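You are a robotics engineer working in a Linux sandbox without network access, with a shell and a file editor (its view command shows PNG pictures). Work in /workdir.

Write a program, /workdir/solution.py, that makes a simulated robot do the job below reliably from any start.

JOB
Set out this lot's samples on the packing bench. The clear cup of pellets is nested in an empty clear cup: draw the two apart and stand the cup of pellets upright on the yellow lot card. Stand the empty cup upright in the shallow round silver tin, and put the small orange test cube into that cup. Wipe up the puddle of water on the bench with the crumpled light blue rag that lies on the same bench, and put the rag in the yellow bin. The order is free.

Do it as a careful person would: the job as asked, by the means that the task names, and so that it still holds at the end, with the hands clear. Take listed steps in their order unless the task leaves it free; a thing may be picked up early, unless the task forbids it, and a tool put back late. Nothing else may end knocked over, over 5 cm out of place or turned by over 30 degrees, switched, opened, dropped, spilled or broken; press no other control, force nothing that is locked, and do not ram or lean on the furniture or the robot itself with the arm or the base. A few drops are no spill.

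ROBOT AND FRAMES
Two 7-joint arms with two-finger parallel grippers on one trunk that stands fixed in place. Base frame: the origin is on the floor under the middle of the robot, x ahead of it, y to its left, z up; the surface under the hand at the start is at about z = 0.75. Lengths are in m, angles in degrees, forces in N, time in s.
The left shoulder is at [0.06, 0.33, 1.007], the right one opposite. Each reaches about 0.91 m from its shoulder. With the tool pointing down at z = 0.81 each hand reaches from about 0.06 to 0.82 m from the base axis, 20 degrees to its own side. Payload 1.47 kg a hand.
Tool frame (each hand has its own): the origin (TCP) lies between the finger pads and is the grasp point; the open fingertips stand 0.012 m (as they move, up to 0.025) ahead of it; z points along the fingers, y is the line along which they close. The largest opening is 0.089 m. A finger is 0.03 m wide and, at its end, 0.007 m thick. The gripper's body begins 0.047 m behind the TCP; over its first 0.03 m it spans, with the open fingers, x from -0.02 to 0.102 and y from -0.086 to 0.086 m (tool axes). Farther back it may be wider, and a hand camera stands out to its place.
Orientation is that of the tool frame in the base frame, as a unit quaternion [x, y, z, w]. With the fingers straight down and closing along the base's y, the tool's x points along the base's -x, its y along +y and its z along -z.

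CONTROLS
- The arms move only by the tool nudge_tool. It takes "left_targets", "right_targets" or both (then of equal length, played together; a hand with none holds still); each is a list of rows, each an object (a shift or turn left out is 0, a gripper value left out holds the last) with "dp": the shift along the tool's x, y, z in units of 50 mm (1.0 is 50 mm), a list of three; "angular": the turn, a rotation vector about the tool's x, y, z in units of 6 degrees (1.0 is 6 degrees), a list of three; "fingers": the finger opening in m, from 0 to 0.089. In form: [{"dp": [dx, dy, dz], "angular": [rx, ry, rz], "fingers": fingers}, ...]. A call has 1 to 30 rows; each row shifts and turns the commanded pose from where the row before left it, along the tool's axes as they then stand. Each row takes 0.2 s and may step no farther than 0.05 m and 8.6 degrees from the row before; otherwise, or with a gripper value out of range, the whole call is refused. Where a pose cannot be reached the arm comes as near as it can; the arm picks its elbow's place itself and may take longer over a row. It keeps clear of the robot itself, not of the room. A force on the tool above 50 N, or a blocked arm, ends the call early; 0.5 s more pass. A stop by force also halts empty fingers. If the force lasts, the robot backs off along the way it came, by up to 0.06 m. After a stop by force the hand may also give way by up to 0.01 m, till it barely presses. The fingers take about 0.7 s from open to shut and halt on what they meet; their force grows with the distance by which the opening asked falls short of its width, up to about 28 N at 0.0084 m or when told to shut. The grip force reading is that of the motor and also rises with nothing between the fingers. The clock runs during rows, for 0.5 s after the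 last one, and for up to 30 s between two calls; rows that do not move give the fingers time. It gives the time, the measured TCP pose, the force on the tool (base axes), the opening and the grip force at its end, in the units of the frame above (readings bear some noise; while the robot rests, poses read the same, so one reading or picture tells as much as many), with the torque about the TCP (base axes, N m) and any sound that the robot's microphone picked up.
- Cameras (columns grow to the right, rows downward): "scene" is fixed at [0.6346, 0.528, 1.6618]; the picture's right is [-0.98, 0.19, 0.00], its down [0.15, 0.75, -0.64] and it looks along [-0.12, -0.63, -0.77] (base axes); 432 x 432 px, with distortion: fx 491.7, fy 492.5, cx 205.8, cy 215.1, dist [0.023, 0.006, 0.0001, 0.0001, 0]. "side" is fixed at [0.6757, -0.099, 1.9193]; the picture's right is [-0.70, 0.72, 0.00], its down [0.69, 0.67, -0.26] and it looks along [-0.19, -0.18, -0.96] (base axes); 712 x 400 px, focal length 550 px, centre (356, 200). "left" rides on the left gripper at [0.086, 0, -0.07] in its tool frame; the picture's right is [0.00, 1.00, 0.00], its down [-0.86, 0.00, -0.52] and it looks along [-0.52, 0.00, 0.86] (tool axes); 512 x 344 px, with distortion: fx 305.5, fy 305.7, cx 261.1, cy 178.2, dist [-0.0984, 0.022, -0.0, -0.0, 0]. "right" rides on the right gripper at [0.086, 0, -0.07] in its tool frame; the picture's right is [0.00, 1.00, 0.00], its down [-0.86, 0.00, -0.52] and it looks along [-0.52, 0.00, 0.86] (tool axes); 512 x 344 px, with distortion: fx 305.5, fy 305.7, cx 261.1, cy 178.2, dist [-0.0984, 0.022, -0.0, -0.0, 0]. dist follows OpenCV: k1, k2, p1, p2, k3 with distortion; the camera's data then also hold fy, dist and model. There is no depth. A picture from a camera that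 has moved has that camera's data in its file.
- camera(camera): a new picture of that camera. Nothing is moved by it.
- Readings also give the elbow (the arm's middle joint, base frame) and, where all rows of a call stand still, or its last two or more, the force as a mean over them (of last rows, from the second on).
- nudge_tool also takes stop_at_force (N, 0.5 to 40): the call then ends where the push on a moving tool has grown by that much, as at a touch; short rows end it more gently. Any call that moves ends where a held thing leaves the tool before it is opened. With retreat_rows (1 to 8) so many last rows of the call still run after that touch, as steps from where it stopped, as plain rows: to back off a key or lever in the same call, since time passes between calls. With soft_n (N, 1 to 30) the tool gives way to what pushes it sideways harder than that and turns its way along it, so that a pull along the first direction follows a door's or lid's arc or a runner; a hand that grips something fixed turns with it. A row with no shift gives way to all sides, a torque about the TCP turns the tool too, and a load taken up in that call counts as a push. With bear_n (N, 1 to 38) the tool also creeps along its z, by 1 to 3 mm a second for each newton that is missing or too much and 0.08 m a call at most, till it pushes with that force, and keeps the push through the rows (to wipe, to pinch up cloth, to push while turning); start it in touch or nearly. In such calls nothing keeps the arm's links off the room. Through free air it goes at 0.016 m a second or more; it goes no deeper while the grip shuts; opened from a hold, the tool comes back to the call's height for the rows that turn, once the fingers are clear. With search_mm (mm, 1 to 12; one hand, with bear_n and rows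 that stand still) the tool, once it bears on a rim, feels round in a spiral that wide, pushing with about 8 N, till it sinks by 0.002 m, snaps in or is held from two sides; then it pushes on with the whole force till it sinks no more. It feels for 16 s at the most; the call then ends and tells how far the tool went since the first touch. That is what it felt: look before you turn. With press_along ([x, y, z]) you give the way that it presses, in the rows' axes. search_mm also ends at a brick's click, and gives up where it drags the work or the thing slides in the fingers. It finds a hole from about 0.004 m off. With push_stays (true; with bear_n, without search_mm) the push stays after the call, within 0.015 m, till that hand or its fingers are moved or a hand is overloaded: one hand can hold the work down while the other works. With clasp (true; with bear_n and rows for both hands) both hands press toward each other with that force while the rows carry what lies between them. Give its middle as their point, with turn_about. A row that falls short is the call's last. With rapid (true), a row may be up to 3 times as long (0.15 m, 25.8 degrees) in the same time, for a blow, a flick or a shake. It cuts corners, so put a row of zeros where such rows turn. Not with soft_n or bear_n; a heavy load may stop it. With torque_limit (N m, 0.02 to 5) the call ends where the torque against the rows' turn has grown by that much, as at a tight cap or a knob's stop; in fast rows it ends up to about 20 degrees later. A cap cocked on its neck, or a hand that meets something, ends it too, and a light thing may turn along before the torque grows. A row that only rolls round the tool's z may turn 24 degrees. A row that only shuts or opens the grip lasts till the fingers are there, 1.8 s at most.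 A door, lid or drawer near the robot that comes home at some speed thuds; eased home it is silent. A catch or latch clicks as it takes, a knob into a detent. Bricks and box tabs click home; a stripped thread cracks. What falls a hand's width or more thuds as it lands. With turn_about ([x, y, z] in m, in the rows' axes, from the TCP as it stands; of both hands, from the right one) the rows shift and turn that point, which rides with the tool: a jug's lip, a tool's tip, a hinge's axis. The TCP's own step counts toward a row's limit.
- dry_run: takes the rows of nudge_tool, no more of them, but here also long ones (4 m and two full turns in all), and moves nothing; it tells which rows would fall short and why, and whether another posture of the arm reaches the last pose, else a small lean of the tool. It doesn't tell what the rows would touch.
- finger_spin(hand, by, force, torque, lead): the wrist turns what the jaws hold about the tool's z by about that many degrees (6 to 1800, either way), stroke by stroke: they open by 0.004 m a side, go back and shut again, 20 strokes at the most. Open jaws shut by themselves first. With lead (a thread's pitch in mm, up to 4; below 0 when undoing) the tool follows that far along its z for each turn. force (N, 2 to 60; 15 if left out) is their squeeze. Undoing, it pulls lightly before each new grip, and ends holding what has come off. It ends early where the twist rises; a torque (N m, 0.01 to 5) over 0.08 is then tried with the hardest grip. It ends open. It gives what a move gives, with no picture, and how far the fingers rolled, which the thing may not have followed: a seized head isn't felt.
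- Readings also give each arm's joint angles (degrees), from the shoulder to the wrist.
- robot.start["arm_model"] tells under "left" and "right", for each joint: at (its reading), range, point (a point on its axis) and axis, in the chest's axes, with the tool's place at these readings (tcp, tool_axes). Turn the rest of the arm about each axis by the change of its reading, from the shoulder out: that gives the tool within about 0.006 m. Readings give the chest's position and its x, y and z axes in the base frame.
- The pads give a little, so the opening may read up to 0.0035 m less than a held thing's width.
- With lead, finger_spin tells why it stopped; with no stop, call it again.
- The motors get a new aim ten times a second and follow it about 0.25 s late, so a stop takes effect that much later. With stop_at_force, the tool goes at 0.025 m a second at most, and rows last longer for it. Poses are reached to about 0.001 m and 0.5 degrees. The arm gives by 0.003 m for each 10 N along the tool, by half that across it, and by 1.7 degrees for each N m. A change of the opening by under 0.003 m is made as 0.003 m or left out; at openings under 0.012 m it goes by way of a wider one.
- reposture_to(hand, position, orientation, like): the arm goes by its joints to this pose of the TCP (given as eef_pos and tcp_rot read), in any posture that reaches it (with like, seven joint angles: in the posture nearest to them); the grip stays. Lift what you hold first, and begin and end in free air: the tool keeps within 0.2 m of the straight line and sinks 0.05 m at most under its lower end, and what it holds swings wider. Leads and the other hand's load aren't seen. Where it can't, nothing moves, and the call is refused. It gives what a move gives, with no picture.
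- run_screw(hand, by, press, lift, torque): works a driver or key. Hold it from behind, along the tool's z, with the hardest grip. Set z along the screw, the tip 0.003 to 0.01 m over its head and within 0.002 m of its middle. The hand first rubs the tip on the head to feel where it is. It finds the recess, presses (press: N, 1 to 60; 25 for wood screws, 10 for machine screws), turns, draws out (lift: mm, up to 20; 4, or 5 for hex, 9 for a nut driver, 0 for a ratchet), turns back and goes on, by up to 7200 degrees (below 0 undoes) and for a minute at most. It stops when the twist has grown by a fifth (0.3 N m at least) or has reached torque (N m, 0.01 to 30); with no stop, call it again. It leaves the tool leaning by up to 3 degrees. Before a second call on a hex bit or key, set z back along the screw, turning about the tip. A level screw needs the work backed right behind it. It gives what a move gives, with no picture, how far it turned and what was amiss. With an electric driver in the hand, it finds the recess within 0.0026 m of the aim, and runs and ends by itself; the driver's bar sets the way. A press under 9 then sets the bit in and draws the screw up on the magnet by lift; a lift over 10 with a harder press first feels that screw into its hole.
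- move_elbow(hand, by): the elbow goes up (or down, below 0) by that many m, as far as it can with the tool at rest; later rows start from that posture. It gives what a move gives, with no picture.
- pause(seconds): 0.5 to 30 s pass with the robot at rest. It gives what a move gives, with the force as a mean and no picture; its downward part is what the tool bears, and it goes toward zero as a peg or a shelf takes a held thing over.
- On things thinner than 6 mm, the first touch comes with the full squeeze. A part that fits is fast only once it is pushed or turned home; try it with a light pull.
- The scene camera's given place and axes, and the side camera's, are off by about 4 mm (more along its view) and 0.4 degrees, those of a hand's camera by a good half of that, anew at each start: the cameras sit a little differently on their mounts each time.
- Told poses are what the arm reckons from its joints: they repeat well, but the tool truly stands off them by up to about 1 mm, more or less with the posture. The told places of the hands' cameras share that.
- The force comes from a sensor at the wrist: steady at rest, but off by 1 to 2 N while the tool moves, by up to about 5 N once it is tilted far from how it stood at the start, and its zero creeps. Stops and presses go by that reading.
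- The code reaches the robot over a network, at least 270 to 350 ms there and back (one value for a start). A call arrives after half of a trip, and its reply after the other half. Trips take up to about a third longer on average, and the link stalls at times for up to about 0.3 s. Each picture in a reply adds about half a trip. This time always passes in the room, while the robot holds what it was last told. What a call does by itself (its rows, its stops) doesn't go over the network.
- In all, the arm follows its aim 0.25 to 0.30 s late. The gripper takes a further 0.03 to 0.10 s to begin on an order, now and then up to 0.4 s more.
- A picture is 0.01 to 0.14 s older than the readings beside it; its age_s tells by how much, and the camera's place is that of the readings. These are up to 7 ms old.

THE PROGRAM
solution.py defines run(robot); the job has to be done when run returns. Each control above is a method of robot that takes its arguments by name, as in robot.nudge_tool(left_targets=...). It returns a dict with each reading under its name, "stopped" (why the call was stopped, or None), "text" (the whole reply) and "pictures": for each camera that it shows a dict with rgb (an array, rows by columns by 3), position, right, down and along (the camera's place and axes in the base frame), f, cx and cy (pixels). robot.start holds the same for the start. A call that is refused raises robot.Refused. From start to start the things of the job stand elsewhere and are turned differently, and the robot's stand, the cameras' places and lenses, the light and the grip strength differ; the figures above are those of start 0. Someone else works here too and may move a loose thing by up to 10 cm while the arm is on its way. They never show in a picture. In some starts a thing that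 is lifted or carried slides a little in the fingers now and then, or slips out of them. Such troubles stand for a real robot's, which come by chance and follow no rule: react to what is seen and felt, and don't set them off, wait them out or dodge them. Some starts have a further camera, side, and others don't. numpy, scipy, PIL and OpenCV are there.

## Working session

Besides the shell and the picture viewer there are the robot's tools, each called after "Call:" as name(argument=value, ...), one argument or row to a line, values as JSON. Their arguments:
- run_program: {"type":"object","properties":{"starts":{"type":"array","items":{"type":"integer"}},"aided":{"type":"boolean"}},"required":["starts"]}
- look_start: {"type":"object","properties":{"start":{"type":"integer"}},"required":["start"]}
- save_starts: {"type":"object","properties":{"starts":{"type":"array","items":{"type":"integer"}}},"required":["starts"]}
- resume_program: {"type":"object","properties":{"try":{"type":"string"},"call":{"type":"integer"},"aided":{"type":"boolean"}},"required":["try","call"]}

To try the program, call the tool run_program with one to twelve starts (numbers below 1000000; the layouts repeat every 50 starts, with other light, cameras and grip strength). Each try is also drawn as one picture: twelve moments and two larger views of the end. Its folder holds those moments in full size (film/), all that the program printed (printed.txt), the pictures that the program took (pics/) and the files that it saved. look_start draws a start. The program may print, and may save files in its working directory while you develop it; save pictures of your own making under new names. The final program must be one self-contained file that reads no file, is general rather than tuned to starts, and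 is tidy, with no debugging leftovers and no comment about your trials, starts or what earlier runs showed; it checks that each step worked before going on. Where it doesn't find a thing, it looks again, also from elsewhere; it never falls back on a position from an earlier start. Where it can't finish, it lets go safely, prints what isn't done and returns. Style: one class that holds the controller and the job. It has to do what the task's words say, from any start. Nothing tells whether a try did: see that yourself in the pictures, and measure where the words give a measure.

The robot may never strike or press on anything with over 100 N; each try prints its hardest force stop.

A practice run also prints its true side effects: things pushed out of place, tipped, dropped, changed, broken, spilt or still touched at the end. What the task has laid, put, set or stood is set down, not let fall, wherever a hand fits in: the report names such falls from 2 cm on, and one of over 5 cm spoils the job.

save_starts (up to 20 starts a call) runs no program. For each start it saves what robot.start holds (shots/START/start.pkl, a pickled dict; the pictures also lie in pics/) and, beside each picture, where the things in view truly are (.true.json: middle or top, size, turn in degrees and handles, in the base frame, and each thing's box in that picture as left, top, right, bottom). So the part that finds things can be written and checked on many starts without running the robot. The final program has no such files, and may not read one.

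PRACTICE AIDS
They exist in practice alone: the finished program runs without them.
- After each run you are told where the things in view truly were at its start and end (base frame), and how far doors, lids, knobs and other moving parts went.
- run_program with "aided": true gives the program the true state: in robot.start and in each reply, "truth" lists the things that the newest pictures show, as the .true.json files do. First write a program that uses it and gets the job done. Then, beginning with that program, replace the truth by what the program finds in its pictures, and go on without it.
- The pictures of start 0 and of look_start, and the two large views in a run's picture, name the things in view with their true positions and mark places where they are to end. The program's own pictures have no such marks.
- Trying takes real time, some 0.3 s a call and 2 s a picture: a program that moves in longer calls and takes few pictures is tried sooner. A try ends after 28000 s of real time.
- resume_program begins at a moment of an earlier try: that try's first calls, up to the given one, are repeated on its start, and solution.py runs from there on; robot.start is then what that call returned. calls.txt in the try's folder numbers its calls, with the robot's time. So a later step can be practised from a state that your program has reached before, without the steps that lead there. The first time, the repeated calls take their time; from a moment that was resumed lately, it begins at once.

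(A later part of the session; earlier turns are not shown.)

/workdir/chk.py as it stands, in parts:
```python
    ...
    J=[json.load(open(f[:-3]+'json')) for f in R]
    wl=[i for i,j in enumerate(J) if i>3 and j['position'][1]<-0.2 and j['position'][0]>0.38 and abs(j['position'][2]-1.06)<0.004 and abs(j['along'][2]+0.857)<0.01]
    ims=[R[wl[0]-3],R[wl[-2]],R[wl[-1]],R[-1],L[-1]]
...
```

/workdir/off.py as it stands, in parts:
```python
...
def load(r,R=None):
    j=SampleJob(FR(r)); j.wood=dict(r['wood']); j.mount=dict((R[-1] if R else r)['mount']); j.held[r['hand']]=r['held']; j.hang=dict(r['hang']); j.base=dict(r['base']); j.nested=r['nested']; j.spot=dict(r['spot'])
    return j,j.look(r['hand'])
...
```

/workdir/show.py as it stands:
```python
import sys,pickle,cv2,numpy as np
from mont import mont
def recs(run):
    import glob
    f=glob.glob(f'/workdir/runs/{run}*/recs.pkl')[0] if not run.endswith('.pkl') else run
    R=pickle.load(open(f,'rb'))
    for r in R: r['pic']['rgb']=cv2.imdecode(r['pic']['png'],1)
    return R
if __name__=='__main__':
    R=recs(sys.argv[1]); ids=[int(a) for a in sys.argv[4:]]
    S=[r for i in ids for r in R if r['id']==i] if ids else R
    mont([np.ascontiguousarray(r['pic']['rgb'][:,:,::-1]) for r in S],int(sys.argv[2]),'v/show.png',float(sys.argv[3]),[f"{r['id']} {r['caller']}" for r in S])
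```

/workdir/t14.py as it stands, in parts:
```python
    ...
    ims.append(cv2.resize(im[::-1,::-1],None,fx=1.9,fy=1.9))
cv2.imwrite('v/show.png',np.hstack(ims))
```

View /workdir/v/retry.png

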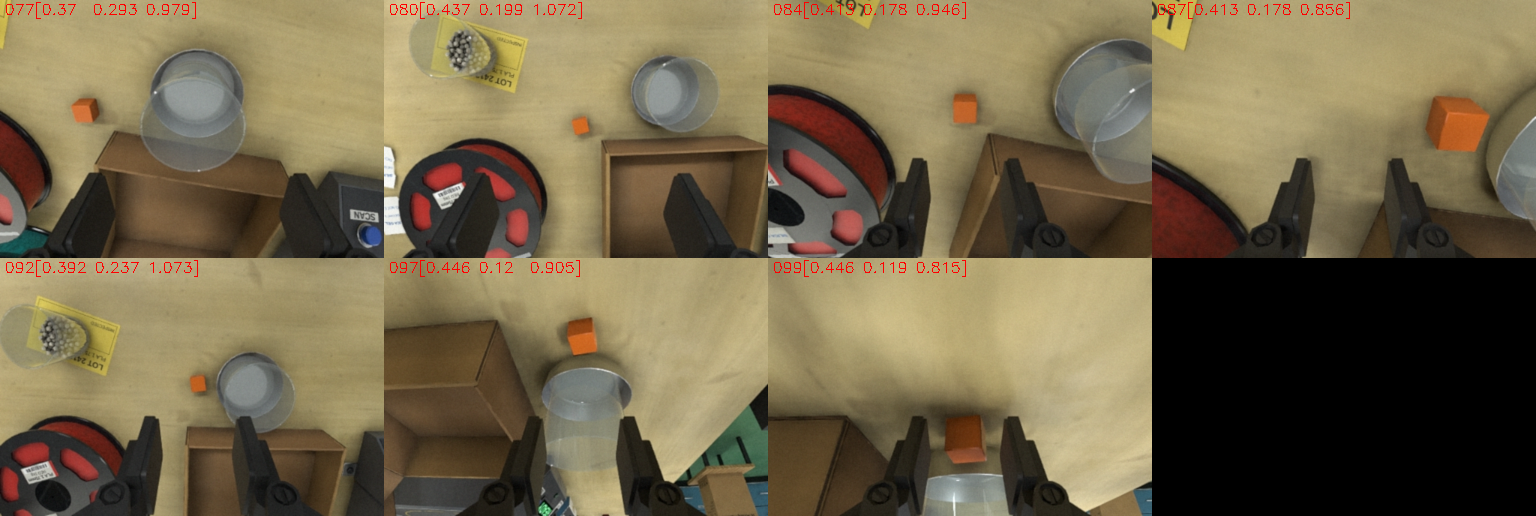

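Call:
run_program(
  starts=[455652,640253,442435,284394,512492,578929,353884,517189,712756,417057,223526,63705],
)

```text
start 455652: the program ran to its end; ended at 329 s after 166 calls; force stops 0; side effects: none; picture: runs/023_start455652/film.png
truly, at the start (base frame, m): sample cup middle [0.35, -0.03, 0.799], turned -90.0 degrees; lot card middle [0.333, 0.234, 0.75], turned 85.0 degrees; weighing cup middle [0.35, -0.03, 0.79], turned -90.0 degrees; empty sample tin middle [0.354, 0.393, 0.761], turned 95.0 degrees; orange test cube middle [0.254, 0.271, 0.76], turned -177.0 degrees; bench rag middle [0.698, -0.429, 0.759], its own corners [[0.661, -0.378, 0.751], [0.642, -0.454, 0.751], [0.744, -0.466, 0.751], [0.754, -0.426, 0.752]], 33% lying open; parts bin middle [0.392, -0.153, 0.787], turned -5.0 degrees; bagged spool middle [0.56, 0.09, 0.781], turned -70.0 degrees; desiccant sachet middle [0.5, -0.15, 0.753]; desiccant sachet middle [0.5, -0.08, 0.753]; desiccant sachet middle [0.59, -0.15, 0.753]
truly, at the end (base frame, m): sample cup middle [0.333, 0.232, 0.796], turned -45.0 degrees; lot card middle [0.333, 0.234, 0.75], turned 85.0 degrees; weighing cup middle [0.356, 0.388, 0.794], turned -24.0 degrees; empty sample tin middle [0.354, 0.393, 0.761], turned 95.0 degrees; orange test cube middle [0.355, 0.387, 0.768], turned -149.0 degrees; bench rag middle [0.384, -0.155, 0.768], its own corners [[0.378, -0.121, 0.766], [0.37, -0.148, 0.754], [0.346, -0.168, 0.754], [0.388, -0.186, 0.754]], 32% lying open; parts bin middle [0.392, -0.153, 0.787], turned -5.0 degrees; desiccant carton middle [0.4, -0.605, 0.842], turned -93.0 degrees; code scanner scan button middle [0.5, 0.59, 0.829], slid to -0.0 (shut 0.0, open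 0.005); mailer box middle [0.575, 0.38, 0.783], turned -90.0 degrees; mailer box middle [0.725, -0.651, 1.113], turned -90.0 degrees; mailer box middle [0.725, -0.647, 1.179], turned -90.0 degrees; mailer box lid middle [0.723, 0.38, 0.918], turned to 115.0 degrees (shut 0.0, open 150.0); mailer box middle [0.725, -0.662, 1.047], turned -90.0 degrees; mailer box middle [0.725, -0.668, 0.981], turned -90.0 degrees
truly, parts that move: code scanner scan button slides from 0 (shut) to 5 (open) mm: -0 at the start, -0 to -0 on the way, -0 at the end; mailer box lid turns from 0 (shut) to 150 (open) degrees: 115 at the start, 110 to 115 on the way, 115 at the end; code scanner power switch turns from 0 (shut) to 50 (open) degrees: 50 at the start, 50 to 50 on the way, 50 at the end; mailer box lid turns from 0 (shut) to 150 (open) degrees: 110 at the start, 110 to 110 on the way, 110 at the end; mailer box lid turns from 0 (shut) to 150 (open) degrees: 110.3 at the start, 110.3 to 110.3 on the way, 110.3 at the end
Done: stand the cup of pellets on the card.
Done: stand the empty cup in the tin.
Done: put the cube into the empty cup.
Done: wipe up the puddle.
Done: put the rag in the bin.

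start 640253: the program ran to its end; ended at 324 s after 160 calls; force stops 0; side effects: none; picture: runs/023_start640253/film.png
truly, at the start (base frame, m): sample cup middle [0.4, -0.08, 0.799], turned -90.0 degrees; lot card middle [0.358, 0.172, 0.75], turned 35.0 degrees; weighing cup middle [0.4, -0.08, 0.79], turned -90.0 degrees; empty sample tin middle [0.387, 0.342, 0.761], turned 135.0 degrees; orange test cube middle [0.334, -0.084, 0.76], turned 60.0 degrees; bench rag middle [0.748, -0.479, 0.759], its own corners [[0.711, -0.428, 0.751], [0.692, -0.504, 0.751], [0.793, -0.516, 0.751], [0.804, -0.476, 0.752]], 33% lying open; parts bin middle [0.41, -0.209, 0.787], turned 100.0 degrees; bagged spool middle [0.61, 0.04, 0.781], turned -70.0 degrees; desiccant sachet middle [0.55, -0.2, 0.753]
truly, at the end (base frame, m): sample cup middle [0.358, 0.172, 0.796], turned -60.0 degrees; lot card middle [0.358, 0.172, 0.75], turned 35.0 degrees; weighing cup middle [0.388, 0.343, 0.794], turned -31.0 degrees; empty sample tin middle [0.387, 0.342, 0.761], turned 135.0 degrees; orange test cube middle [0.389, 0.342, 0.768], turned 98.0 degrees; bench rag middle [0.416, -0.2, 0.768], its own corners [[0.366, -0.199, 0.754], [0.421, -0.213, 0.754], [0.449, -0.203, 0.759], [0.462, -0.179, 0.771]], 25% lying open; parts bin middle [0.41, -0.21, 0.787], turned 100.0 degrees; desiccant carton middle [0.45, -0.655, 0.842], turned -93.0 degrees; code scanner scan button middle [0.55, 0.54, 0.829], slid to -0.0 (shut 0.0, open 0.005); mailer box middle [0.625, 0.33, 0.783], turned -90.0 degrees
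truly, parts that move: code scanner scan button slides from 0 (shut) to 5 (open) mm: -0 at the start, -0 to -0 on the way, -0 at the end; mailer box lid turns from 0 (shut) to 150 (open) degrees: 115 at the start, 110 to 115 on the way, 115 at the end; code scanner power switch turns from 0 (shut) to 50 (open) degrees: 50 at the start, 50 to 50 on the way, 50 at the end; mailer box tuck flap turns from 90 (shut) to 0 (open) degrees: -0 at the start, -0 to -0 on the way, -0 at the end; mailer box lid turns from 0 (shut) to 150 (open) degrees: 110 at the start, 110 to 110 on the way, 110 at the end; mailer box lid turns from 0 (shut) to 150 (open) degrees: 110.3 at the start, 110.3 to 110.3 on the way, 110.3 at the end
Done: stand the cup of pellets on the card.
Done: stand the empty cup in the tin.
Done: put the cube into the empty cup.
Done: wipe up the puddle.
Done: put the rag in the bin.

start 442435: the program ran to its end; ended at 355 s after 168 calls; force stops 0; side effects: none; picture: runs/023_start442435/film.png
truly, at the start (base frame, m): sample cup middle [0.4, -0.13, 0.799], turned -90.0 degrees; lot card middle [0.347, 0.012, 0.75], turned 78.0 degrees; weighing cup middle [0.4, -0.13, 0.79], turned -90.0 degrees; empty sample tin middle [0.428, 0.311, 0.761], turned -96.0 degrees; orange test cube middle [0.337, -0.199, 0.76], turned 117.0 degrees; bench rag middle [0.748, -0.529, 0.759], its own corners [[0.711, -0.478, 0.751], [0.692, -0.554, 0.751], [0.794, -0.566, 0.751], [0.804, -0.526, 0.752]], 33% lying open; parts bin middle [0.37, -0.291, 0.787], turned 108.0 degrees; desiccant sachet middle [0.55, -0.25, 0.753]; bagged spool middle [0.61, -0.01, 0.781], turned -70.0 degrees; desiccant sachet middle [0.55, -0.18, 0.753]; desiccant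 sachet middle [0.64, -0.25, 0.753]; desiccant carton middle [0.45, -0.705, 0.842], turned -93.0 degrees; desiccant sachet middle [0.64, -0.18, 0.753]
truly, at the end (base frame, m): sample cup middle [0.348, 0.011, 0.796], turned -75.0 degrees; lot card middle [0.347, 0.012, 0.75], turned 78.0 degrees; weighing cup middle [0.43, 0.31, 0.794], turned -31.0 degrees; empty sample tin middle [0.428, 0.311, 0.761], turned -96.0 degrees; orange test cube middle [0.432, 0.309, 0.768], turned 14.0 degrees; bench rag middle [0.362, -0.3, 0.768], its own corners [[0.392, -0.317, 0.754], [0.368, -0.269, 0.754], [0.318, -0.313, 0.756], [0.347, -0.329, 0.754]], 26% lying open; parts bin middle [0.37, -0.291, 0.787], turned 108.0 degrees; code scanner scan button middle [0.55, 0.49, 0.829], slid to -0.0 (shut 0.0, open 0.005); desiccant carton middle [0.45, -0.705, 0.842], turned -93.0 degrees; mailer box middle [0.625, 0.28, 0.783], turned -90.0 degrees; desiccant sachet middle [0.55, -0.25, 0.753]
truly, parts that move: code scanner scan button slides from 0 (shut) to 5 (open) mm: -0 at the start, -0 to -0 on the way, -0 at the end; mailer box lid turns from 0 (shut) to 150 (open) degrees: 115 at the start, 110 to 115 on the way, 115 at the end; mailer box tuck flap turns from 90 (shut) to 0 (open) degrees: -0 at the start, -0 to -0 on the way, -0 at the end; mailer box lid turns from 0 (shut) to 150 (open) degrees: 110 at the start, 110 to 110 on the way, 110 at the end; mailer box lid turns from 0 (shut) to 150 (open) degrees: 110.3 at the start, 110.3 to 110.3 on the way, 110.3 at the end
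Done: stand the cup of pellets on the card.
Done: stand the empty cup in the tin.
Done: put the cube into the empty cup.
Done: wipe up the puddle.
Done: put the rag in the bin.

start 284394: the program ran to its end; ended at 388 s after 177 calls; force stops 0; side effects: none; picture: runs/023_start284394/film.png
truly, at the start (base frame, m): sample cup middle [0.45, -0.13, 0.799], turned -90.0 degrees; lot card middle [0.39, 0.024, 0.75], turned -133.0 degrees; weighing cup middle [0.45, -0.13, 0.79], turned -90.0 degrees; empty sample tin middle [0.394, 0.205, 0.761], turned -147.0 degrees; orange test cube middle [0.488, -0.043, 0.76], turned -118.0 degrees; bench rag middle [0.798, -0.529, 0.759], its own corners [[0.761, -0.478, 0.751], [0.742, -0.554, 0.751], [0.844, -0.566, 0.751], [0.854, -0.526, 0.752]], 33% lying open; parts bin middle [0.433, -0.279, 0.787], turned -171.0 degrees; desiccant carton middle [0.5, -0.705, 0.842], turned -93.0 degrees; desiccant sachet middle [0.6, -0.25, 0.753]; desiccant sachet middle [0.6, -0.18, 0.753]
truly, at the end (base frame, m): sample cup middle [0.39, 0.024, 0.796], turned -90.0 degrees; lot card middle [0.39, 0.024, 0.75], turned -133.0 degrees; weighing cup middle [0.393, 0.205, 0.794], turned -70.0 degrees; empty sample tin middle [0.394, 0.205, 0.761], turned -147.0 degrees; orange test cube middle [0.395, 0.204, 0.768], turned 74.0 degrees; bench rag middle [0.442, -0.28, 0.764], its own corners [[0.471, -0.25, 0.754], [0.425, -0.229, 0.754], [0.441, -0.319, 0.754], [0.483, -0.314, 0.754]], 31% lying open; parts bin middle [0.434, -0.279, 0.787], turned -171.0 degrees; code scanner scan button middle [0.6, 0.49, 0.829], slid to -0.0 (shut 0.0, open 0.005); desiccant carton middle [0.5, -0.705, 0.842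], turned -93.0 degrees
truly, parts that move: code scanner scan button slides from 0 (shut) to 5 (open) mm: -0 at the start, -0 to -0 on the way, -0 at the end; mailer box lid turns from 0 (shut) to 150 (open) degrees: 115 at the start, 110 to 115 on the way, 115 at the end; mailer box lid turns from 0 (shut) to 150 (open) degrees: 110.3 at the start, 110.3 to 110.3 on the way, 110.3 at the end; mailer box lid turns from 0 (shut) to 150 (open) degrees: 110 at the start, 110 to 110 on the way, 110 at the end
Trying again to put the cube into the empty cup (the cube is no longer under the hand).
Done: stand the cup of pellets on the card.
Done: stand the empty cup in the tin.
Done: put the cube into the empty cup.
Done: wipe up the puddle.
Done: put the rag in the bin.

start 512492: the program ran to its end; ended at 301 s after 159 calls; force stops 0; side effects: none; picture: runs/023_start512492/film.png
truly, at the start (base frame, m): sample cup middle [0.4, -0.08, 0.799], turned -90.0 degrees; lot card middle [0.414, 0.046, 0.75], turned 95.0 degrees; weighing cup middle [0.4, -0.08, 0.79], turned -90.0 degrees; empty sample tin middle [0.293, 0.379, 0.761], turned -103.0 degrees; orange test cube middle [0.456, 0.221, 0.76], turned 124.0 degrees; bench rag middle [0.748, -0.479, 0.759], its own corners [[0.711, -0.428, 0.751], [0.692, -0.504, 0.751], [0.793, -0.516, 0.751], [0.804, -0.476, 0.752]], 33% lying open; parts bin middle [0.313, -0.193, 0.787], turned -102.0 degrees; desiccant sachet middle [0.55, -0.2, 0.753]; bagged spool middle [0.61, 0.04, 0.781], turned -70.0 degrees; desiccant sachet middle [0.55, -0.13, 0.753]; desiccant sachet middle [0.64, -0.2, 0.753]
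truly, at the end (base frame, m): sample cup middle [0.415, 0.045, 0.796], turned -75.0 degrees; lot card middle [0.414, 0.046, 0.75], turned 95.0 degrees; weighing cup middle [0.293, 0.376, 0.794], turned -16.0 degrees; empty sample tin middle [0.293, 0.379, 0.761], turned -103.0 degrees; orange test cube middle [0.292, 0.374, 0.768], turned 120.0 degrees; bench rag middle [0.317, -0.193, 0.767], its own corners [[0.299, -0.148, 0.754], [0.288, -0.179, 0.762], [0.351, -0.222, 0.754], [0.321, -0.169, 0.757]], 36% lying open; parts bin middle [0.313, -0.193, 0.787], turned -102.0 degrees; desiccant carton middle [0.45, -0.655, 0.842], turned -93.0 degrees; mailer box middle [0.625, 0.33, 0.783], turned -90.0 degrees
truly, parts that move: code scanner scan button slides from 0 (shut) to 5 (open) mm: -0 at the start, -0 to -0 on the way, -0 at the end; mailer box lid turns from 0 (shut) to 150 (open) degrees: 115 at the start, 110 to 115 on the way, 110 at the end; mailer box tuck flap turns from 90 (shut) to 0 (open) degrees: -0 at the start, -0 to -0 on the way, -0 at the end; mailer box lid turns from 0 (shut) to 150 (open) degrees: 110 at the start, 110 to 110 on the way, 110 at the end; mailer box lid turns from 0 (shut) to 150 (open) degrees: 110.3 at the start, 110.3 to 110.3 on the way, 110.3 at the end
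Done: stand the cup of pellets on the card.
Done: stand the empty cup in the tin.
Done: put the cube into the empty cup.
Done: wipe up the puddle.
Done: put the rag in the bin.

start 578929: the program ran to its end; ended at 1161 s after 526 calls; force stops 0; side effects: spare cup tipped; picture: runs/023_start578929/film.png
truly, at the start (base frame, m): sample cup middle [0.4, -0.08, 0.799], turned -90.0 degrees; lot card middle [0.332, 0.169, 0.75], turned 140.0 degrees; weighing cup middle [0.4, -0.08, 0.79], turned -90.0 degrees; empty sample tin middle [0.392, 0.386, 0.761], turned -127.0 degrees; orange test cube middle [0.308, 0.016, 0.76], turned -62.0 degrees; bench rag middle [0.748, -0.479, 0.759], its own corners [[0.711, -0.428, 0.751], [0.692, -0.504, 0.751], [0.793, -0.516, 0.751], [0.804, -0.476, 0.752]], 33% lying open; parts bin middle [0.424, -0.228, 0.787], turned -40.0 degrees; bagged spool middle [0.61, 0.04, 0.781], turned -70.0 degrees; desiccant sachet middle [0.55, -0.13, 0.753]; mailer box middle [0.625, 0.33, 0.783], turned -90.0 degrees; mailer box lid middle [0.773, 0.33, 0.918], turned to 115.0 degrees (shut 0.0, open 150.0); desiccant sachet middle [0.64, -0.13, 0.753]; desiccant sachet middle [0.55, -0.2, 0.753]; mailer box tuck flap middle [0.835, 0.33, 1.037], turned to -0.0 degrees (shut 90.0, open 0.0)
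truly, at the end (base frame, m): sample cup middle [0.333, 0.168, 0.796], turned -64.0 degrees; lot card middle [0.332, 0.169, 0.75], turned 140.0 degrees; weighing cup middle [0.463, -0.002, 0.787], turned -18.0 degrees; empty sample tin middle [0.392, 0.386, 0.761], turned -127.0 degrees; orange test cube middle [0.319, -0.005, 0.76], turned -115.0 degrees; bench rag middle [0.417, -0.231, 0.768], its own corners [[0.457, -0.2, 0.761], [0.448, -0.195, 0.754], [0.373, -0.231, 0.754], [0.427, -0.271, 0.754]], 31% lying open; parts bin middle [0.424, -0.228, 0.787], turned -40.0 degrees; desiccant carton middle [0.45, -0.655, 0.842], turned -93.0 degrees; code scanner scan button middle [0.55, 0.54, 0.829], slid to -0.0 (shut 0.0, open 0.005); mailer box middle [0.625, 0.33, 0.783], turned -90.0 degrees
truly, parts that move: mailer box lid turns from 0 (shut) to 150 (open) degrees: 115 at the start, 110 to 115 on the way, 115 at the end; mailer box tuck flap turns from 90 (shut) to 0 (open) degrees: -0 at the start, -0 to -0 on the way, -0 at the end; code scanner scan button slides from 0 (shut) to 5 (open) mm: -0 at the start, -0 to -0 on the way, -0 at the end; code scanner power switch turns from 0 (shut) to 50 (open) degrees: 50 at the start, 50 to 50 on the way, 50 at the end; mailer box lid turns from 0 (shut) to 150 (open) degrees: 110 at the start, 110 to 110 on the way, 110 at the end; mailer box lid turns from 0 (shut) to 150 (open) degrees: 110.3 at the start, 110.3 to 110.3 on the way, 110.3 at the end
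Trying again to stand the empty cup in the tin (stopped in row 9 (left hand): the held thing left the tool; the commanded pose is now the measured one).
Trying again to stand the empty cup in the tin (the empty cup cannot be made out from close by).
Trying again to stand the empty cup in the tin (the empty cup cannot be made out from close by).
Trying again to stand the empty cup in the tin (the empty cup cannot be made out from close by).
Trying again to put the cube into the empty cup (stopped in row 8 (left hand): the held thing left the tool; the commanded pose is now the measured one).
Trying again to put the cube into the empty cup (the empty cup is not to be seen in the tin).
Trying again to put the cube into the empty cup (the empty cup is not to be seen in the tin).
Trying again to put the cube into the empty cup (the empty cup is not to be seen in the tin).
Trying again to stand the empty cup in the tin (the empty cup cannot be made out from close by).
Trying again to stand the empty cup in the tin (the empty cup cannot be made out from close by).
Trying again to stand the empty cup in the tin (the empty cup cannot be made out from close by).
Trying again to stand the empty cup in the tin (the empty cup cannot be made out from close by).
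Trying again to put the cube into the empty cup (the empty cup is not to be seen in the tin).
Trying again to put the cube into the empty cup (the empty cup is not to be seen in the tin).
Trying again to put the cube into the empty cup (the empty cup is not to be seen in the tin).
Trying again to put the cube into the empty cup (the empty cup is not to be seen in the tin).
Done: stand the cup of pellets on the card.
Not done: stand the empty cup in the tin (the empty cup cannot be made out from close by).
Not done: put the cube into the empty cup (the empty cup is not to be seen in the tin).
Done: wipe up the puddle.
Done: put the rag in the bin.

start 353884: the program ran to its end; ended at 668 s after 308 calls; force stops 0; side effects: test cube on the floor; picture: runs/023_start353884/film.png
truly, at the start (base frame, m): sample cup middle [0.4, -0.08, 0.799], turned -90.0 degrees; lot card middle [0.371, 0.071, 0.75], turned 47.0 degrees; weighing cup middle [0.4, -0.08, 0.79], turned -90.0 degrees; empty sample tin middle [0.397, 0.397, 0.761], turned 87.0 degrees; orange test cube middle [0.284, 0.194, 0.76], turned -170.0 degrees; bench rag middle [0.748, -0.479, 0.759], its own corners [[0.711, -0.428, 0.751], [0.692, -0.504, 0.751], [0.793, -0.516, 0.751], [0.804, -0.476, 0.752]], 33% lying open; parts bin middle [0.384, -0.199, 0.787], turned -80.0 degrees; bagged spool middle [0.61, 0.04, 0.781], turned -70.0 degrees; desiccant sachet middle [0.55, -0.2, 0.753]; desiccant sachet middle [0.55, -0.13, 0.753]
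truly, at the end (base frame, m): 
truly, parts that move: mailer box lid turns from 0 (shut) to 150 (open) degrees: 115 at the start, 115 to 115 on the way, 115 at the end; mailer box tuck flap turns from 90 (shut) to 0 (open) degrees: -0 at the start, -0 to -0 on the way, -0 at the end; code scanner scan button slides from 0 (shut) to 5 (open) mm: -0 at the start, -0 to -0 on the way, -0 at the end
Trying again to put the cube into the empty cup (stopped in row 5 (left hand): the held thing left the tool; the commanded pose is now the measured one).
Trying again to put the cube into the empty cup (the cube is nowhere to be seen).
Trying again to put the cube into the empty cup (the cube is nowhere to be seen).
Trying again to put the cube into the empty cup (the cube is nowhere to be seen).
Trying again to put the cube into the empty cup (the cube is nowhere to be seen).
Trying again to put the cube into the empty cup (the cube is nowhere to be seen).
Trying again to put the cube into the empty cup (the cube is nowhere to be seen).
Trying again to put the cube into the empty cup (the cube is nowhere to be seen).
Done: stand the cup of pellets on the card.
Done: stand the empty cup in the tin.
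Not done: put the cube into the empty cup (the cube is nowhere to be seen).
Done: wipe up the puddle.
Done: put the rag in the bin.

start 517189: the program ran to its end; ended at 328 s after 166 calls; force stops 0; side effects: none; picture: runs/023_start517189/film.png
truly, at the start (base frame, m): sample cup middle [0.35, -0.08, 0.799], turned -90.0 degrees; lot card middle [0.34, 0.114, 0.75], turned -83.0 degrees; weighing cup middle [0.35, -0.08, 0.79], turned -90.0 degrees; empty sample tin middle [0.349, 0.459, 0.761], turned -11.0 degrees; orange test cube middle [0.22, -0.113, 0.76], turned 15.0 degrees; bench rag middle [0.698, -0.479, 0.759], its own corners [[0.661, -0.428, 0.751], [0.642, -0.504, 0.751], [0.743, -0.516, 0.751], [0.754, -0.476, 0.752]], 33% lying open; parts bin middle [0.295, -0.231, 0.787], turned 94.0 degrees; bagged spool middle [0.56, 0.04, 0.781], turned -70.0 degrees; desiccant sachet middle [0.5, -0.2, 0.753]; desiccant sachet middle [0.5, -0.13, 0.753]; desiccant carton middle [0.4, -0.655, 0.842], turned -93.0 degrees
truly, at the end (base frame, m): sample cup middle [0.34, 0.115, 0.796], turned -75.0 degrees; lot card middle [0.34, 0.114, 0.75], turned -83.0 degrees; weighing cup middle [0.347, 0.46, 0.794], turned -47.0 degrees; empty sample tin middle [0.349, 0.459, 0.761], turned -11.0 degrees; orange test cube middle [0.349, 0.464, 0.768], turned -44.0 degrees; bench rag middle [0.295, -0.231, 0.766], its own corners [[0.25, -0.221, 0.754], [0.27, -0.247, 0.754], [0.329, -0.21, 0.759], [0.321, -0.191, 0.754]], 33% lying open; parts bin middle [0.295, -0.231, 0.787], turned 94.0 degrees; desiccant carton middle [0.4, -0.655, 0.842], turned -93.0 degrees; code scanner scan button middle [0.5, 0.54, 0.829], slid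 to -0.0 (shut 0.0, open 0.005); mailer box middle [0.575, 0.33, 0.783], turned -90.0 degrees; mailer box lid middle [0.723, 0.33, 0.918], turned to 115.0 degrees (shut 0.0, open 150.0); mailer box middle [0.725, -0.697, 1.179], turned -90.0 degrees; mailer box middle [0.725, -0.701, 1.113], turned -90.0 degrees; mailer box tuck flap middle [0.785, 0.33, 1.037], turned to -0.0 degrees (shut 90.0, open 0.0); mailer box middle [0.725, -0.712, 1.047], turned -90.0 degrees
truly, parts that move: code scanner scan button slides from 0 (shut) to 5 (open) mm: -0 at the start, -0 to -0 on the way, -0 at the end; mailer box lid turns from 0 (shut) to 150 (open) degrees: 115 at the start, 110 to 115 on the way, 115 at the end; mailer box tuck flap turns from 90 (shut) to 0 (open) degrees: -0 at the start, -0 to -0 on the way, -0 at the end; code scanner power switch turns from 0 (shut) to 50 (open) degrees: 50 at the start, 50 to 50 on the way, 50 at the end; check weigher tare button slides from 0 (shut) to 5 (open) mm: -0 at the start, -0 to -0 on the way, -0 at the end; mailer box lid turns from 0 (shut) to 150 (open) degrees: 110 at the start, 110 to 110 on the way, 110 at the end; mailer box lid turns from 0 (shut) to 150 (open) degrees: 110.3 at the start, 110.3 to 110.3 on the way, 110.3 at the end
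Done: stand the cup of pellets on the card.
Done: stand the empty cup in the tin.
Done: put the cube into the empty cup.
Done: wipe up the puddle.
Done: put the rag in the bin.

start 712756: the program ran to its end; ended at 322 s after 161 calls; force stops 0; side effects: none; picture: runs/023_start712756/film.png
truly, at the start (base frame, m): sample cup middle [0.4, -0.08, 0.799], turned -90.0 degrees; lot card middle [0.33, 0.188, 0.75], turned 30.0 degrees; weighing cup middle [0.4, -0.08, 0.79], turned -90.0 degrees; empty sample tin middle [0.39, 0.405, 0.761], turned 64.0 degrees; orange test cube middle [0.259, -0.102, 0.76], turned -109.0 degrees; bench rag middle [0.748, -0.479, 0.759], its own corners [[0.711, -0.428, 0.751], [0.692, -0.504, 0.751], [0.793, -0.516, 0.751], [0.804, -0.476, 0.752]], 33% lying open; parts bin middle [0.315, -0.193, 0.787], turned 83.0 degrees; desiccant sachet middle [0.55, -0.2, 0.753]; desiccant sachet middle [0.55, -0.13, 0.753]; bagged spool middle [0.61, 0.04, 0.781], turned -70.0 degrees; desiccant sachet middle [0.64, -0.2, 0.753]; desiccant sachet middle [0.64, -0.13, 0.753]; desiccant carton middle [0.45, -0.655, 0.842], turned -93.0 degrees
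truly, at the end (base frame, m): sample cup middle [0.33, 0.187, 0.796], turned -60.0 degrees; lot card middle [0.33, 0.188, 0.75], turned 30.0 degrees; weighing cup middle [0.39, 0.402, 0.794], turned -74.0 degrees; empty sample tin middle [0.39, 0.405, 0.761], turned 65.0 degrees; orange test cube middle [0.388, 0.399, 0.768], turned -60.0 degrees; bench rag middle [0.322, -0.205, 0.767], its own corners [[0.273, -0.209, 0.754], [0.286, -0.213, 0.754], [0.367, -0.23, 0.754], [0.329, -0.167, 0.754]], 34% lying open; parts bin middle [0.315, -0.193, 0.787], turned 83.0 degrees; desiccant carton middle [0.45, -0.655, 0.842], turned -93.0 degrees; code scanner scan button middle [0.55, 0.54, 0.829], slid to -0.0 (shut 0.0, open 0.005); mailer box middle [0.625, 0.33, 0.783], turned -90.0 degrees
truly, parts that move: code scanner scan button slides from 0 (shut) to 5 (open) mm: -0 at the start, -0 to -0 on the way, -0 at the end; code scanner power switch turns from 0 (shut) to 50 (open) degrees: 50 at the start, 50 to 50 on the way, 50 at the end; mailer box lid turns from 0 (shut) to 150 (open) degrees: 115 at the start, 110 to 115 on the way, 115 at the end; mailer box lid turns from 0 (shut) to 150 (open) degrees: 110 at the start, 110 to 110 on the way, 110 at the end; mailer box lid turns from 0 (shut) to 150 (open) degrees: 110.3 at the start, 110.3 to 110.3 on the way, 110.3 at the end
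Done: stand the cup of pellets on the card.
Done: stand the empty cup in the tin.
Done: put the cube into the empty cup.
Done: wipe up the puddle.
Done: put the rag in the bin.

start 417057: the program ran to its end; ended at 308 s after 157 calls; force stops 0; side effects: none; picture: runs/023_start417057/film.png
truly, at the start (base frame, m): sample cup middle [0.4, -0.08, 0.799], turned -90.0 degrees; lot card middle [0.42, 0.1, 0.75], turned -90.0 degrees; weighing cup middle [0.4, -0.08, 0.79], turned -90.0 degrees; empty sample tin middle [0.291, 0.17, 0.761], turned 8.0 degrees; orange test cube middle [0.299, -0.022, 0.76], turned -29.0 degrees; bench rag middle [0.748, -0.479, 0.759], its own corners [[0.711, -0.428, 0.751], [0.692, -0.504, 0.751], [0.793, -0.516, 0.751], [0.804, -0.476, 0.752]], 33% lying open; parts bin middle [0.33, -0.24, 0.787], turned -2.0 degrees; bagged spool middle [0.61, 0.04, 0.781], turned -70.0 degrees; desiccant sachet middle [0.55, -0.13, 0.753]; desiccant sachet middle [0.64, -0.13, 0.753]; desiccant sachet middle [0.55, -0.2, 0.753]
truly, at the end (base frame, m): sample cup middle [0.42, 0.1, 0.796], turned -60.0 degrees; lot card middle [0.42, 0.1, 0.75], turned -90.0 degrees; weighing cup middle [0.29, 0.17, 0.794], turned -61.0 degrees; empty sample tin middle [0.291, 0.17, 0.761], turned 8.0 degrees; orange test cube middle [0.291, 0.17, 0.768], turned -15.0 degrees; bench rag middle [0.319, -0.238, 0.769], its own corners [[0.342, -0.213, 0.754], [0.326, -0.23, 0.754], [0.324, -0.282, 0.754], [0.342, -0.272, 0.754]], 31% lying open; parts bin middle [0.331, -0.24, 0.787], turned -2.0 degrees; desiccant carton middle [0.45, -0.655, 0.842], turned -93.0 degrees; code scanner scan button middle [0.55, 0.54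, 0.829], slid to -0.0 (shut 0.0, open 0.005); mailer box middle [0.625, 0.33, 0.783], turned -90.0 degrees
truly, parts that move: code scanner scan button slides from 0 (shut) to 5 (open) mm: -0 at the start, -0 to -0 on the way, -0 at the end; mailer box lid turns from 0 (shut) to 150 (open) degrees: 115 at the start, 110 to 115 on the way, 115 at the end; mailer box lid turns from 0 (shut) to 150 (open) degrees: 109.8 at the start, 109.8 to 109.8 on the way, 109.8 at the end; mailer box lid turns from 0 (shut) to 150 (open) degrees: 109.5 at the start, 109.5 to 109.5 on the way, 109.5 at the end
Done: stand the cup of pellets on the card.
Done: stand the empty cup in the tin.
Done: put the cube into the empty cup.
Done: wipe up the puddle.
Done: put the rag in the bin.

start 223526: the program ran to its end; ended at 345 s after 163 calls; force stops 0; side effects: none; picture: runs/023_start223526/film.png
truly, at the start (base frame, m): sample cup middle [0.45, -0.13, 0.799], turned -90.0 degrees; lot card middle [0.454, 0.03, 0.75], turned 81.0 degrees; weighing cup middle [0.45, -0.13, 0.79], turned -90.0 degrees; empty sample tin middle [0.493, 0.277, 0.761], turned -96.0 degrees; orange test cube middle [0.444, 0.138, 0.76], turned 151.0 degrees; bench rag middle [0.798, -0.529, 0.759], its own corners [[0.761, -0.478, 0.751], [0.742, -0.554, 0.751], [0.843, -0.566, 0.751], [0.854, -0.526, 0.752]], 33% lying open; parts bin middle [0.413, -0.273, 0.787], turned -23.0 degrees; bagged spool middle [0.66, -0.01, 0.781], turned -70.0 degrees; desiccant sachet middle [0.6, -0.25, 0.753]
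truly, at the end (base frame, m): sample cup middle [0.454, 0.03, 0.796], turned -90.0 degrees; lot card middle [0.454, 0.03, 0.75], turned 81.0 degrees; weighing cup middle [0.491, 0.277, 0.794], turned -59.0 degrees; empty sample tin middle [0.493, 0.277, 0.761], turned -96.0 degrees; orange test cube middle [0.49, 0.278, 0.768], turned -90.0 degrees; bench rag middle [0.411, -0.275, 0.767], its own corners [[0.445, -0.234, 0.754], [0.4, -0.231, 0.754], [0.405, -0.318, 0.754], [0.422, -0.299, 0.754]], 30% lying open; parts bin middle [0.411, -0.273, 0.787], turned -24.0 degrees; desiccant carton middle [0.5, -0.705, 0.842], turned -93.0 degrees
truly, parts that move: mailer box lid turns from 0 (shut) to 150 (open) degrees: 115 at the start, 110 to 115 on the way, 115 at the end; mailer box tuck flap turns from 90 (shut) to 0 (open) degrees: -0 at the start, -0 to -0 on the way, -0 at the end; code scanner scan button slides from 0 (shut) to 5 (open) mm: -0 at the start, -0 to -0 on the way, -0 at the end; mailer box lid turns from 0 (shut) to 150 (open) degrees: 110.3 at the start, 110.3 to 110.3 on the way, 110.3 at the end; mailer box lid turns from 0 (shut) to 150 (open) degrees: 110 at the start, 110 to 110 on the way, 110 at the end
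Done: stand the cup of pellets on the card.
Done: stand the empty cup in the tin.
Done: put the cube into the empty cup.
Done: wipe up the puddle.
Done: put the rag in the bin.

start 63705: the program ran to its end; ended at 1678 s after 667 calls; force stops 0; side effects: none; picture: runs/023_start63705/film.png
truly, at the start (base frame, m): sample cup middle [0.4, -0.08, 0.799], turned -90.0 degrees; lot card middle [0.296, -0.029, 0.75], turned 91.0 degrees; weighing cup middle [0.4, -0.08, 0.79], turned -90.0 degrees; empty sample tin middle [0.364, 0.345, 0.761], turned 107.0 degrees; orange test cube middle [0.258, 0.245, 0.76], turned 34.0 degrees; bench rag middle [0.748, -0.479, 0.759], its own corners [[0.711, -0.428, 0.751], [0.692, -0.504, 0.751], [0.793, -0.516, 0.751], [0.804, -0.476, 0.752]], 33% lying open; parts bin middle [0.317, -0.228, 0.787], turned 50.0 degrees; bagged spool middle [0.61, 0.04, 0.781], turned -70.0 degrees; desiccant sachet middle [0.55, -0.2, 0.753]; desiccant sachet middle [0.55, -0.13, 0.753]; desiccant sachet middle [0.64, -0.2, 0.753]; desiccant sachet middle [0.64, -0.13, 0.753]; desiccant carton middle [0.45, -0.655, 0.842], turned -93.0 degrees
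truly, at the end (base frame, m): sample cup middle [0.4, -0.085, 0.799], turned -94.0 degrees; lot card middle [0.296, -0.029, 0.75], turned 91.0 degrees; weighing cup middle [0.4, -0.085, 0.79], turned -91.0 degrees; empty sample tin middle [0.364, 0.345, 0.761], turned 107.0 degrees; orange test cube middle [0.262, 0.241, 0.76], turned 33.0 degrees; bench rag middle [0.311, -0.235, 0.763], its own corners [[0.32, -0.195, 0.754], [0.287, -0.196, 0.754], [0.336, -0.278, 0.754], [0.343, -0.237, 0.772]], 33% lying open; parts bin middle [0.317, -0.228, 0.787], turned 50.0 degrees; desiccant carton middle [0.45, -0.655, 0.842], turned -93.0 degrees; code scanner scan button middle [0.55, 0.54, 0.829], slid to -0.0 (shut 0.0, open 0.005); mailer box middle [0.625, 0.33, 0.783], turned -90.0 degrees
truly, parts that move: code scanner scan button slides from 0 (shut) to 5 (open) mm: -0 at the start, -0 to -0 on the way, -0 at the end; mailer box lid turns from 0 (shut) to 150 (open) degrees: 115 at the start, 110 to 115 on the way, 115 at the end; code scanner power switch turns from 0 (shut) to 50 (open) degrees: 50 at the start, 50 to 50 on the way, 50 at the end; mailer box tuck flap turns from 90 (shut) to 0 (open) degrees: -0 at the start, -0 to -0 on the way, -0 at the end; mailer box lid turns from 0 (shut) to 150 (open) degrees: 110 at the start, 110 to 110 on the way, 110 at the end; mailer box lid turns from 0 (shut) to 150 (open) degrees: 110.3 at the start, 110.3 to 110.3 on the way, 110.3 at the end
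Trying again to stand the cup of pellets on the card (the card is nowhere to be seen).
Trying again to stand the cup of pellets on the card (the card is nowhere to be seen).
Trying again to stand the cup of pellets on the card (the card is nowhere to be seen).
Trying again to stand the cup of pellets on the card (the card is nowhere to be seen).
Trying again to stand the empty cup in the tin (the tin is nowhere to be seen).
Trying again to stand the empty cup in the tin (the tin is nowhere to be seen).
Trying again to stand the empty cup in the tin (the tin is nowhere to be seen).
Trying again to stand the empty cup in the tin (the tin is nowhere to be seen).
Trying again to put the cube into the empty cup (the tin is nowhere to be seen).
Trying again to put the cube into the empty cup (the tin is nowhere to be seen).
Trying again to put the cube into the empty cup (the tin is nowhere to be seen).
Trying again to put the cube into the empty cup (the tin is nowhere to be seen).
Trying again to stand the cup of pellets on the card (the card is nowhere to be seen).
Trying again to stand the cup of pellets on the card (the card is nowhere to be seen).
Trying again to stand the cup of pellets on the card (the card is nowhere to be seen).
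Trying again to stand the cup of pellets on the card (the card is nowhere to be seen).
Trying again to stand the empty cup in the tin (the tin is nowhere to be seen).
Trying again to stand the empty cup in the tin (the tin is nowhere to be seen).
Trying again to stand the empty cup in the tin (the tin is nowhere to be seen).
Trying again to stand the empty cup in the tin (the tin is nowhere to be seen).
Trying again to put the cube into the empty cup (the tin is nowhere to be seen).
Trying again to put the cube into the empty cup (the tin is nowhere to be seen).
Trying again to put the cube into the empty cup (the tin is nowhere to be seen).
Trying again to put the cube into the empty cup (the tin is nowhere to be seen).
Not done: stand the cup of pellets on the card (the card is nowhere to be seen).
Not done: stand the empty cup in the tin (the tin is nowhere to be seen).
Not done: put the cube into the empty cup (the tin is nowhere to be seen).
Done: wipe up the puddle.
Done: put the rag in the bin.
```

```bash
cd /workdir && cat > mont.py <<'E'
# mont.py rundir cols from to [hand] [max] -> v/show.png
import sys,glob,json,cv2,numpy as np
d=glob.glob('runs/'+sys.argv[1]+'*')[0]; cols,a,b=map(int,sys.argv[2:5]); hand=sys.argv[5] if len(sys.argv)>5 else 'left'
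L=[f for f in sorted(glob.glob(d+f'/pics/*_{hand}.png')) if a<=int(f.split('/')[-1].split('_')[0])<=b][:int(sys.argv[6]) if len(sys.argv)>6 else 12]
ims=[]
for f in L:
    im=cv2.resize(cv2.imread(f),(384,258),interpolation=cv2.INTER_AREA); j=json.load(open(f[:-3]+'json'))
    cv2.putText(im,f.split('/')[-1][:3]+str(np.round(j['position'],3)),(4,14),0,0.5,(0,0,255),1); ims.append(im)
while len(ims)%cols: ims.append(np.zeros_like(ims[0]))
cv2.imwrite('v/show.png',np.vstack([np.hstack(ims[i:i+cols]) for i in range(0,len(ims),cols)]))
E
python3 mont.py 023_start63705 4 0 45 left 12; head -40 runs/023_start63705/calls.txt | tr '\n' ';' | cut -c1-900
```

```text
1 1.9 s nudge_tool;2 4.5 s nudge_tool;3 4.8 s camera;4 8.2 s nudge_tool;5 8.5 s camera;6 12.3 s nudge_tool;7 22.1 s nudge_tool;8 22.4 s camera;9 25.2 s nudge_tool;10 25.5 s camera;11 28.1 s nudge_tool;12 32.8 s nudge_tool;13 33.1 s camera;14 36.7 s nudge_tool;15 37.0 s camera;16 39.0 s nudge_tool;17 39.3 s camera;18 39.8 s dry_run;19 41.5 s nudge_tool;20 41.8 s camera;21 43.6 s nudge_tool;22 43.9 s camera;23 44.4 s dry_run;24 47.4 s nudge_tool;25 47.7 s camera;26 50.9 s nudge_tool;27 51.2 s camera;28 51.7 s dry_run;29 57.3 s nudge_tool;30 57.6 s camera;31 58.9 s nudge_tool;32 60.7 s nudge_tool;33 61.0 s camera;34 62.3 s nudge_tool;35 64.5 s nudge_tool;36 64.8 s camera;37 67.2 s nudge_tool;38 70.2 s nudge_tool;39 76.2 s nudge_tool;40 76.5 s camera;
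```

View /workdir/v/show.png

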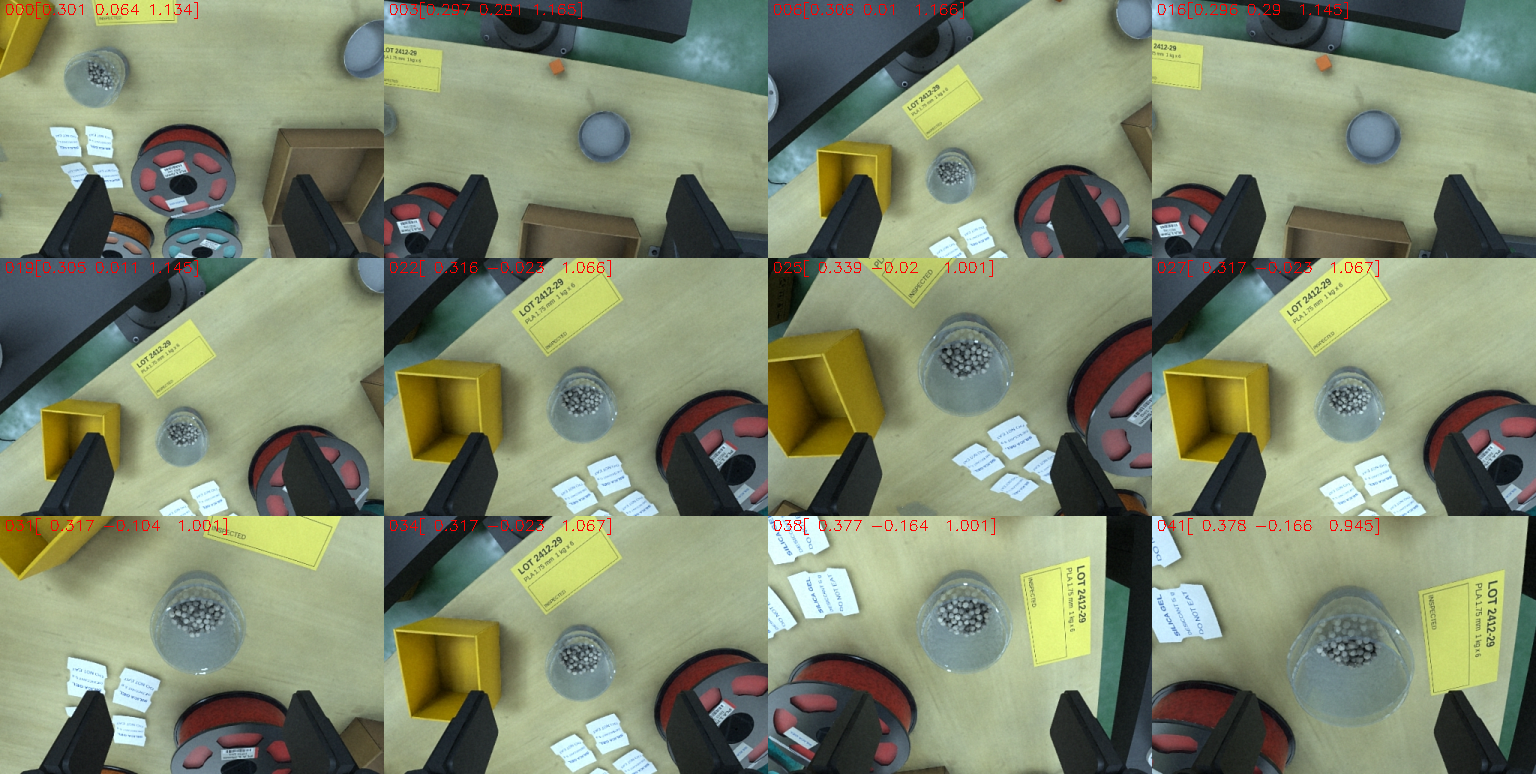

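```bash
cd /workdir && cat > woodcol.py <<'E'
import glob,cv2,numpy as np,sys
from scipy import ndimage
def mode(f,rng,bins):
    rgb=cv2.GaussianBlur(cv2.imread(f)[...,::-1].astype(np.float32),(0,0),0.8)
    r,l,b=np.log(rgb+4).transpose(2,0,1); r,b=r-l,b-l
    s=(rgb[...,0]<246)&(rgb[...,1]>0.6*np.percentile(rgb[...,1],75))
    c,rs,bs=np.histogram2d(r[s],b[s],bins,rng); i,j=np.unravel_index(ndimage.gaussian_filter(c,1.5).argmax(),c.shape)
    return rs[i:i+2].mean(),bs[j:j+2].mean(),np.percentile(rgb[...,1],75)
A=[]
for d in sorted(glob.glob('runs/*')):
    for h in('left','right'):
        F=[f for f in sorted(glob.glob(d+f'/pics/*_{h}.png')) if '/000_' not in f]
        if F and int(d[5:8])>=12:
            a=mode(F[0],[(-0.01,0.2),(-0.55,-0.18)],20); b=mode(F[0],[(-0.2,0.4),(-0.8,0.1)],(60,50)); A.append((*b,))
            if abs(a[0]-b[0])>0.015 or abs(a[1]-b[1])>0.03: print(d,h,np.round(a,3),np.round(b,3))
A=np.array(A); print(len(A)); print(np.percentile(A,[0,1,5,50,95,99,100],axis=0).round(3))
E
python3 woodcol.py; ls shots | wc -l; ls shots | tr '\n' ' '
```

```text
runs/013_start44 left [ 1.00000e-01 -3.37000e-01  2.53989e+02] [-1.95000e-01 -1.43000e-01  2.53989e+02]
runs/014_start44 left [ 1.00000e-01 -3.37000e-01  2.54036e+02] [-1.95000e-01 -1.43000e-01  2.54036e+02]
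runs/016_start44 left [ 1.00000e-01 -3.37000e-01  2.54039e+02] [-1.95000e-01 -1.43000e-01  2.54039e+02]
runs/023_start63705 left [ 6.90000e-02 -2.26000e-01  1.64295e+02] [-7.50000e-02 -2.15000e-01  1.64295e+02]
178
[[-1.95000e-01 -4.31000e-01  9.66190e+01]
 [-1.95000e-01 -4.17000e-01  1.13142e+02]
 [ 4.50000e-02 -3.95000e-01  1.36557e+02]
 [ 9.50000e-02 -3.41000e-01  1.63204e+02]
 [ 1.55000e-01 -2.87000e-01  1.95148e+02]
 [ 1.75000e-01 -1.43000e-01  2.54000e+02]
 [ 1.75000e-01 -1.43000e-01  2.54039e+02]]
60
0 1 10 11 12 13 14 15 16 17 18 19 2 20 21 22 23 24 25 26 27 28 29 3 30 31 32 33 34 35 36 37 38 39 4 40 41 42 43 44 45 46 47 48 49 5 50 51 52 53 54 55 56 57 58 59 6 7 8 9 
```

```bash
cd /workdir && python3 - <<'E'
import re
for r in('023_start578929','023_start353884'):
    L=open(f'runs/{r}/calls.txt').read().splitlines(); print(r,' | '.join(L[50:84]).replace('nudge_tool','n').replace('camera','cam')[:1500])
E
cat off.py; python3 mont.py 023_start578929 4 55 100 left 12
```

```text
023_start578929 51 90.5 s cam | 52 92.7 s n | 53 93.0 s cam | 54 93.5 s dry_run | 55 95.2 s n | 56 95.6 s cam | 57 97.7 s n | 58 98.0 s cam | 59 99.5 s n | 60 101.3 s n | 61 101.6 s cam | 62 102.2 s dry_run | 63 105.6 s n | 64 106.0 s cam | 65 109.5 s n | 66 109.8 s cam | 67 110.4 s dry_run | 68 115.1 s n | 69 119.8 s n | 70 120.1 s cam | 71 125.2 s n | 72 129.9 s n | 73 130.2 s cam | 74 130.7 s dry_run | 75 136.6 s n | 76 142.4 s n | 77 142.8 s cam | 78 144.8 s n | 79 145.2 s cam | 80 147.2 s pause | 81 148.5 s n | 82 154.4 s n | 83 160.3 s n | 84 160.6 s cam
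023_start353884 51 86.6 s cam | 52 89.1 s n | 53 89.5 s cam | 54 92.0 s n | 55 95.6 s n | 56 100.0 s n | 57 100.3 s cam | 58 100.9 s dry_run | 59 102.0 s n | 60 103.1 s n | 61 103.5 s cam | 62 105.8 s n | 63 106.2 s cam | 64 109.2 s n | 65 111.9 s n | 66 112.3 s cam | 67 114.2 s n | 68 116.2 s n | 69 117.4 s n | 70 117.8 s cam | 71 120.9 s n | 72 121.3 s cam | 73 121.9 s dry_run | 74 124.2 s n | 75 125.2 s n | 76 125.6 s cam | 77 131.5 s n | 78 131.8 s cam | 79 134.0 s n | 80 136.5 s n | 81 138.1 s n | 82 140.0 s pause | 83 141.8 s n | 84 144.3 s n
import sys,glob,pickle,cv2,numpy as np,time
from show import recs
from mont import mont
src=''.join(open(f'/workdir/{p}.py').read() for p in('p0_head','p1_arm','p2_vision','p3_job'))
exec(src)
NM={'pellet cup':'sample cup','empty cup':'weighing cup','tin':'empty sample tin','card':'lot card','cube':'orange test cube','bin':'parts bin','rag':'bench rag'}
class FR:
    def __init__(s,r): s.start=dict(r['reading']); s.r=r
    def camera(s,camera): return {'pictures':{camera:s.r['pic']}}
def load(r,R=None):
    j=SampleJob(FR(r)); j.wood=dict(r['wood']); j.mount=dict((R[-1] if R else r)['mount']); j.held[r['hand']]=r['held']; j.hang=dict(r['hang']); j.base=dict(r['base']); j.nested=r['nested']; j.spot=dict(r['spot'])
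    return j,j.look(r['hand'])
def tspot(r,n):
    t=r['truth'][NM[n]]; return np.array([*t['centre'][:2],t.get('yaw',0)+(90 if n=='bin' else 0)])
def bgr(r): return np.ascontiguousarray(r['pic']['rgb'][:,:,::-1]).copy()
def draw(im,j,v,n,spot,col=(0,0,255),sc=1):
    f,t,_=j.rings(n,spot,j.base[n])
    for p in j.project(v,np.vstack([f[0],t[0]])): cv2.circle(im,tuple(np.round((p+0.5)*sc-0.5).astype(int)),1 if sc>1 else 0,col,-1)
```

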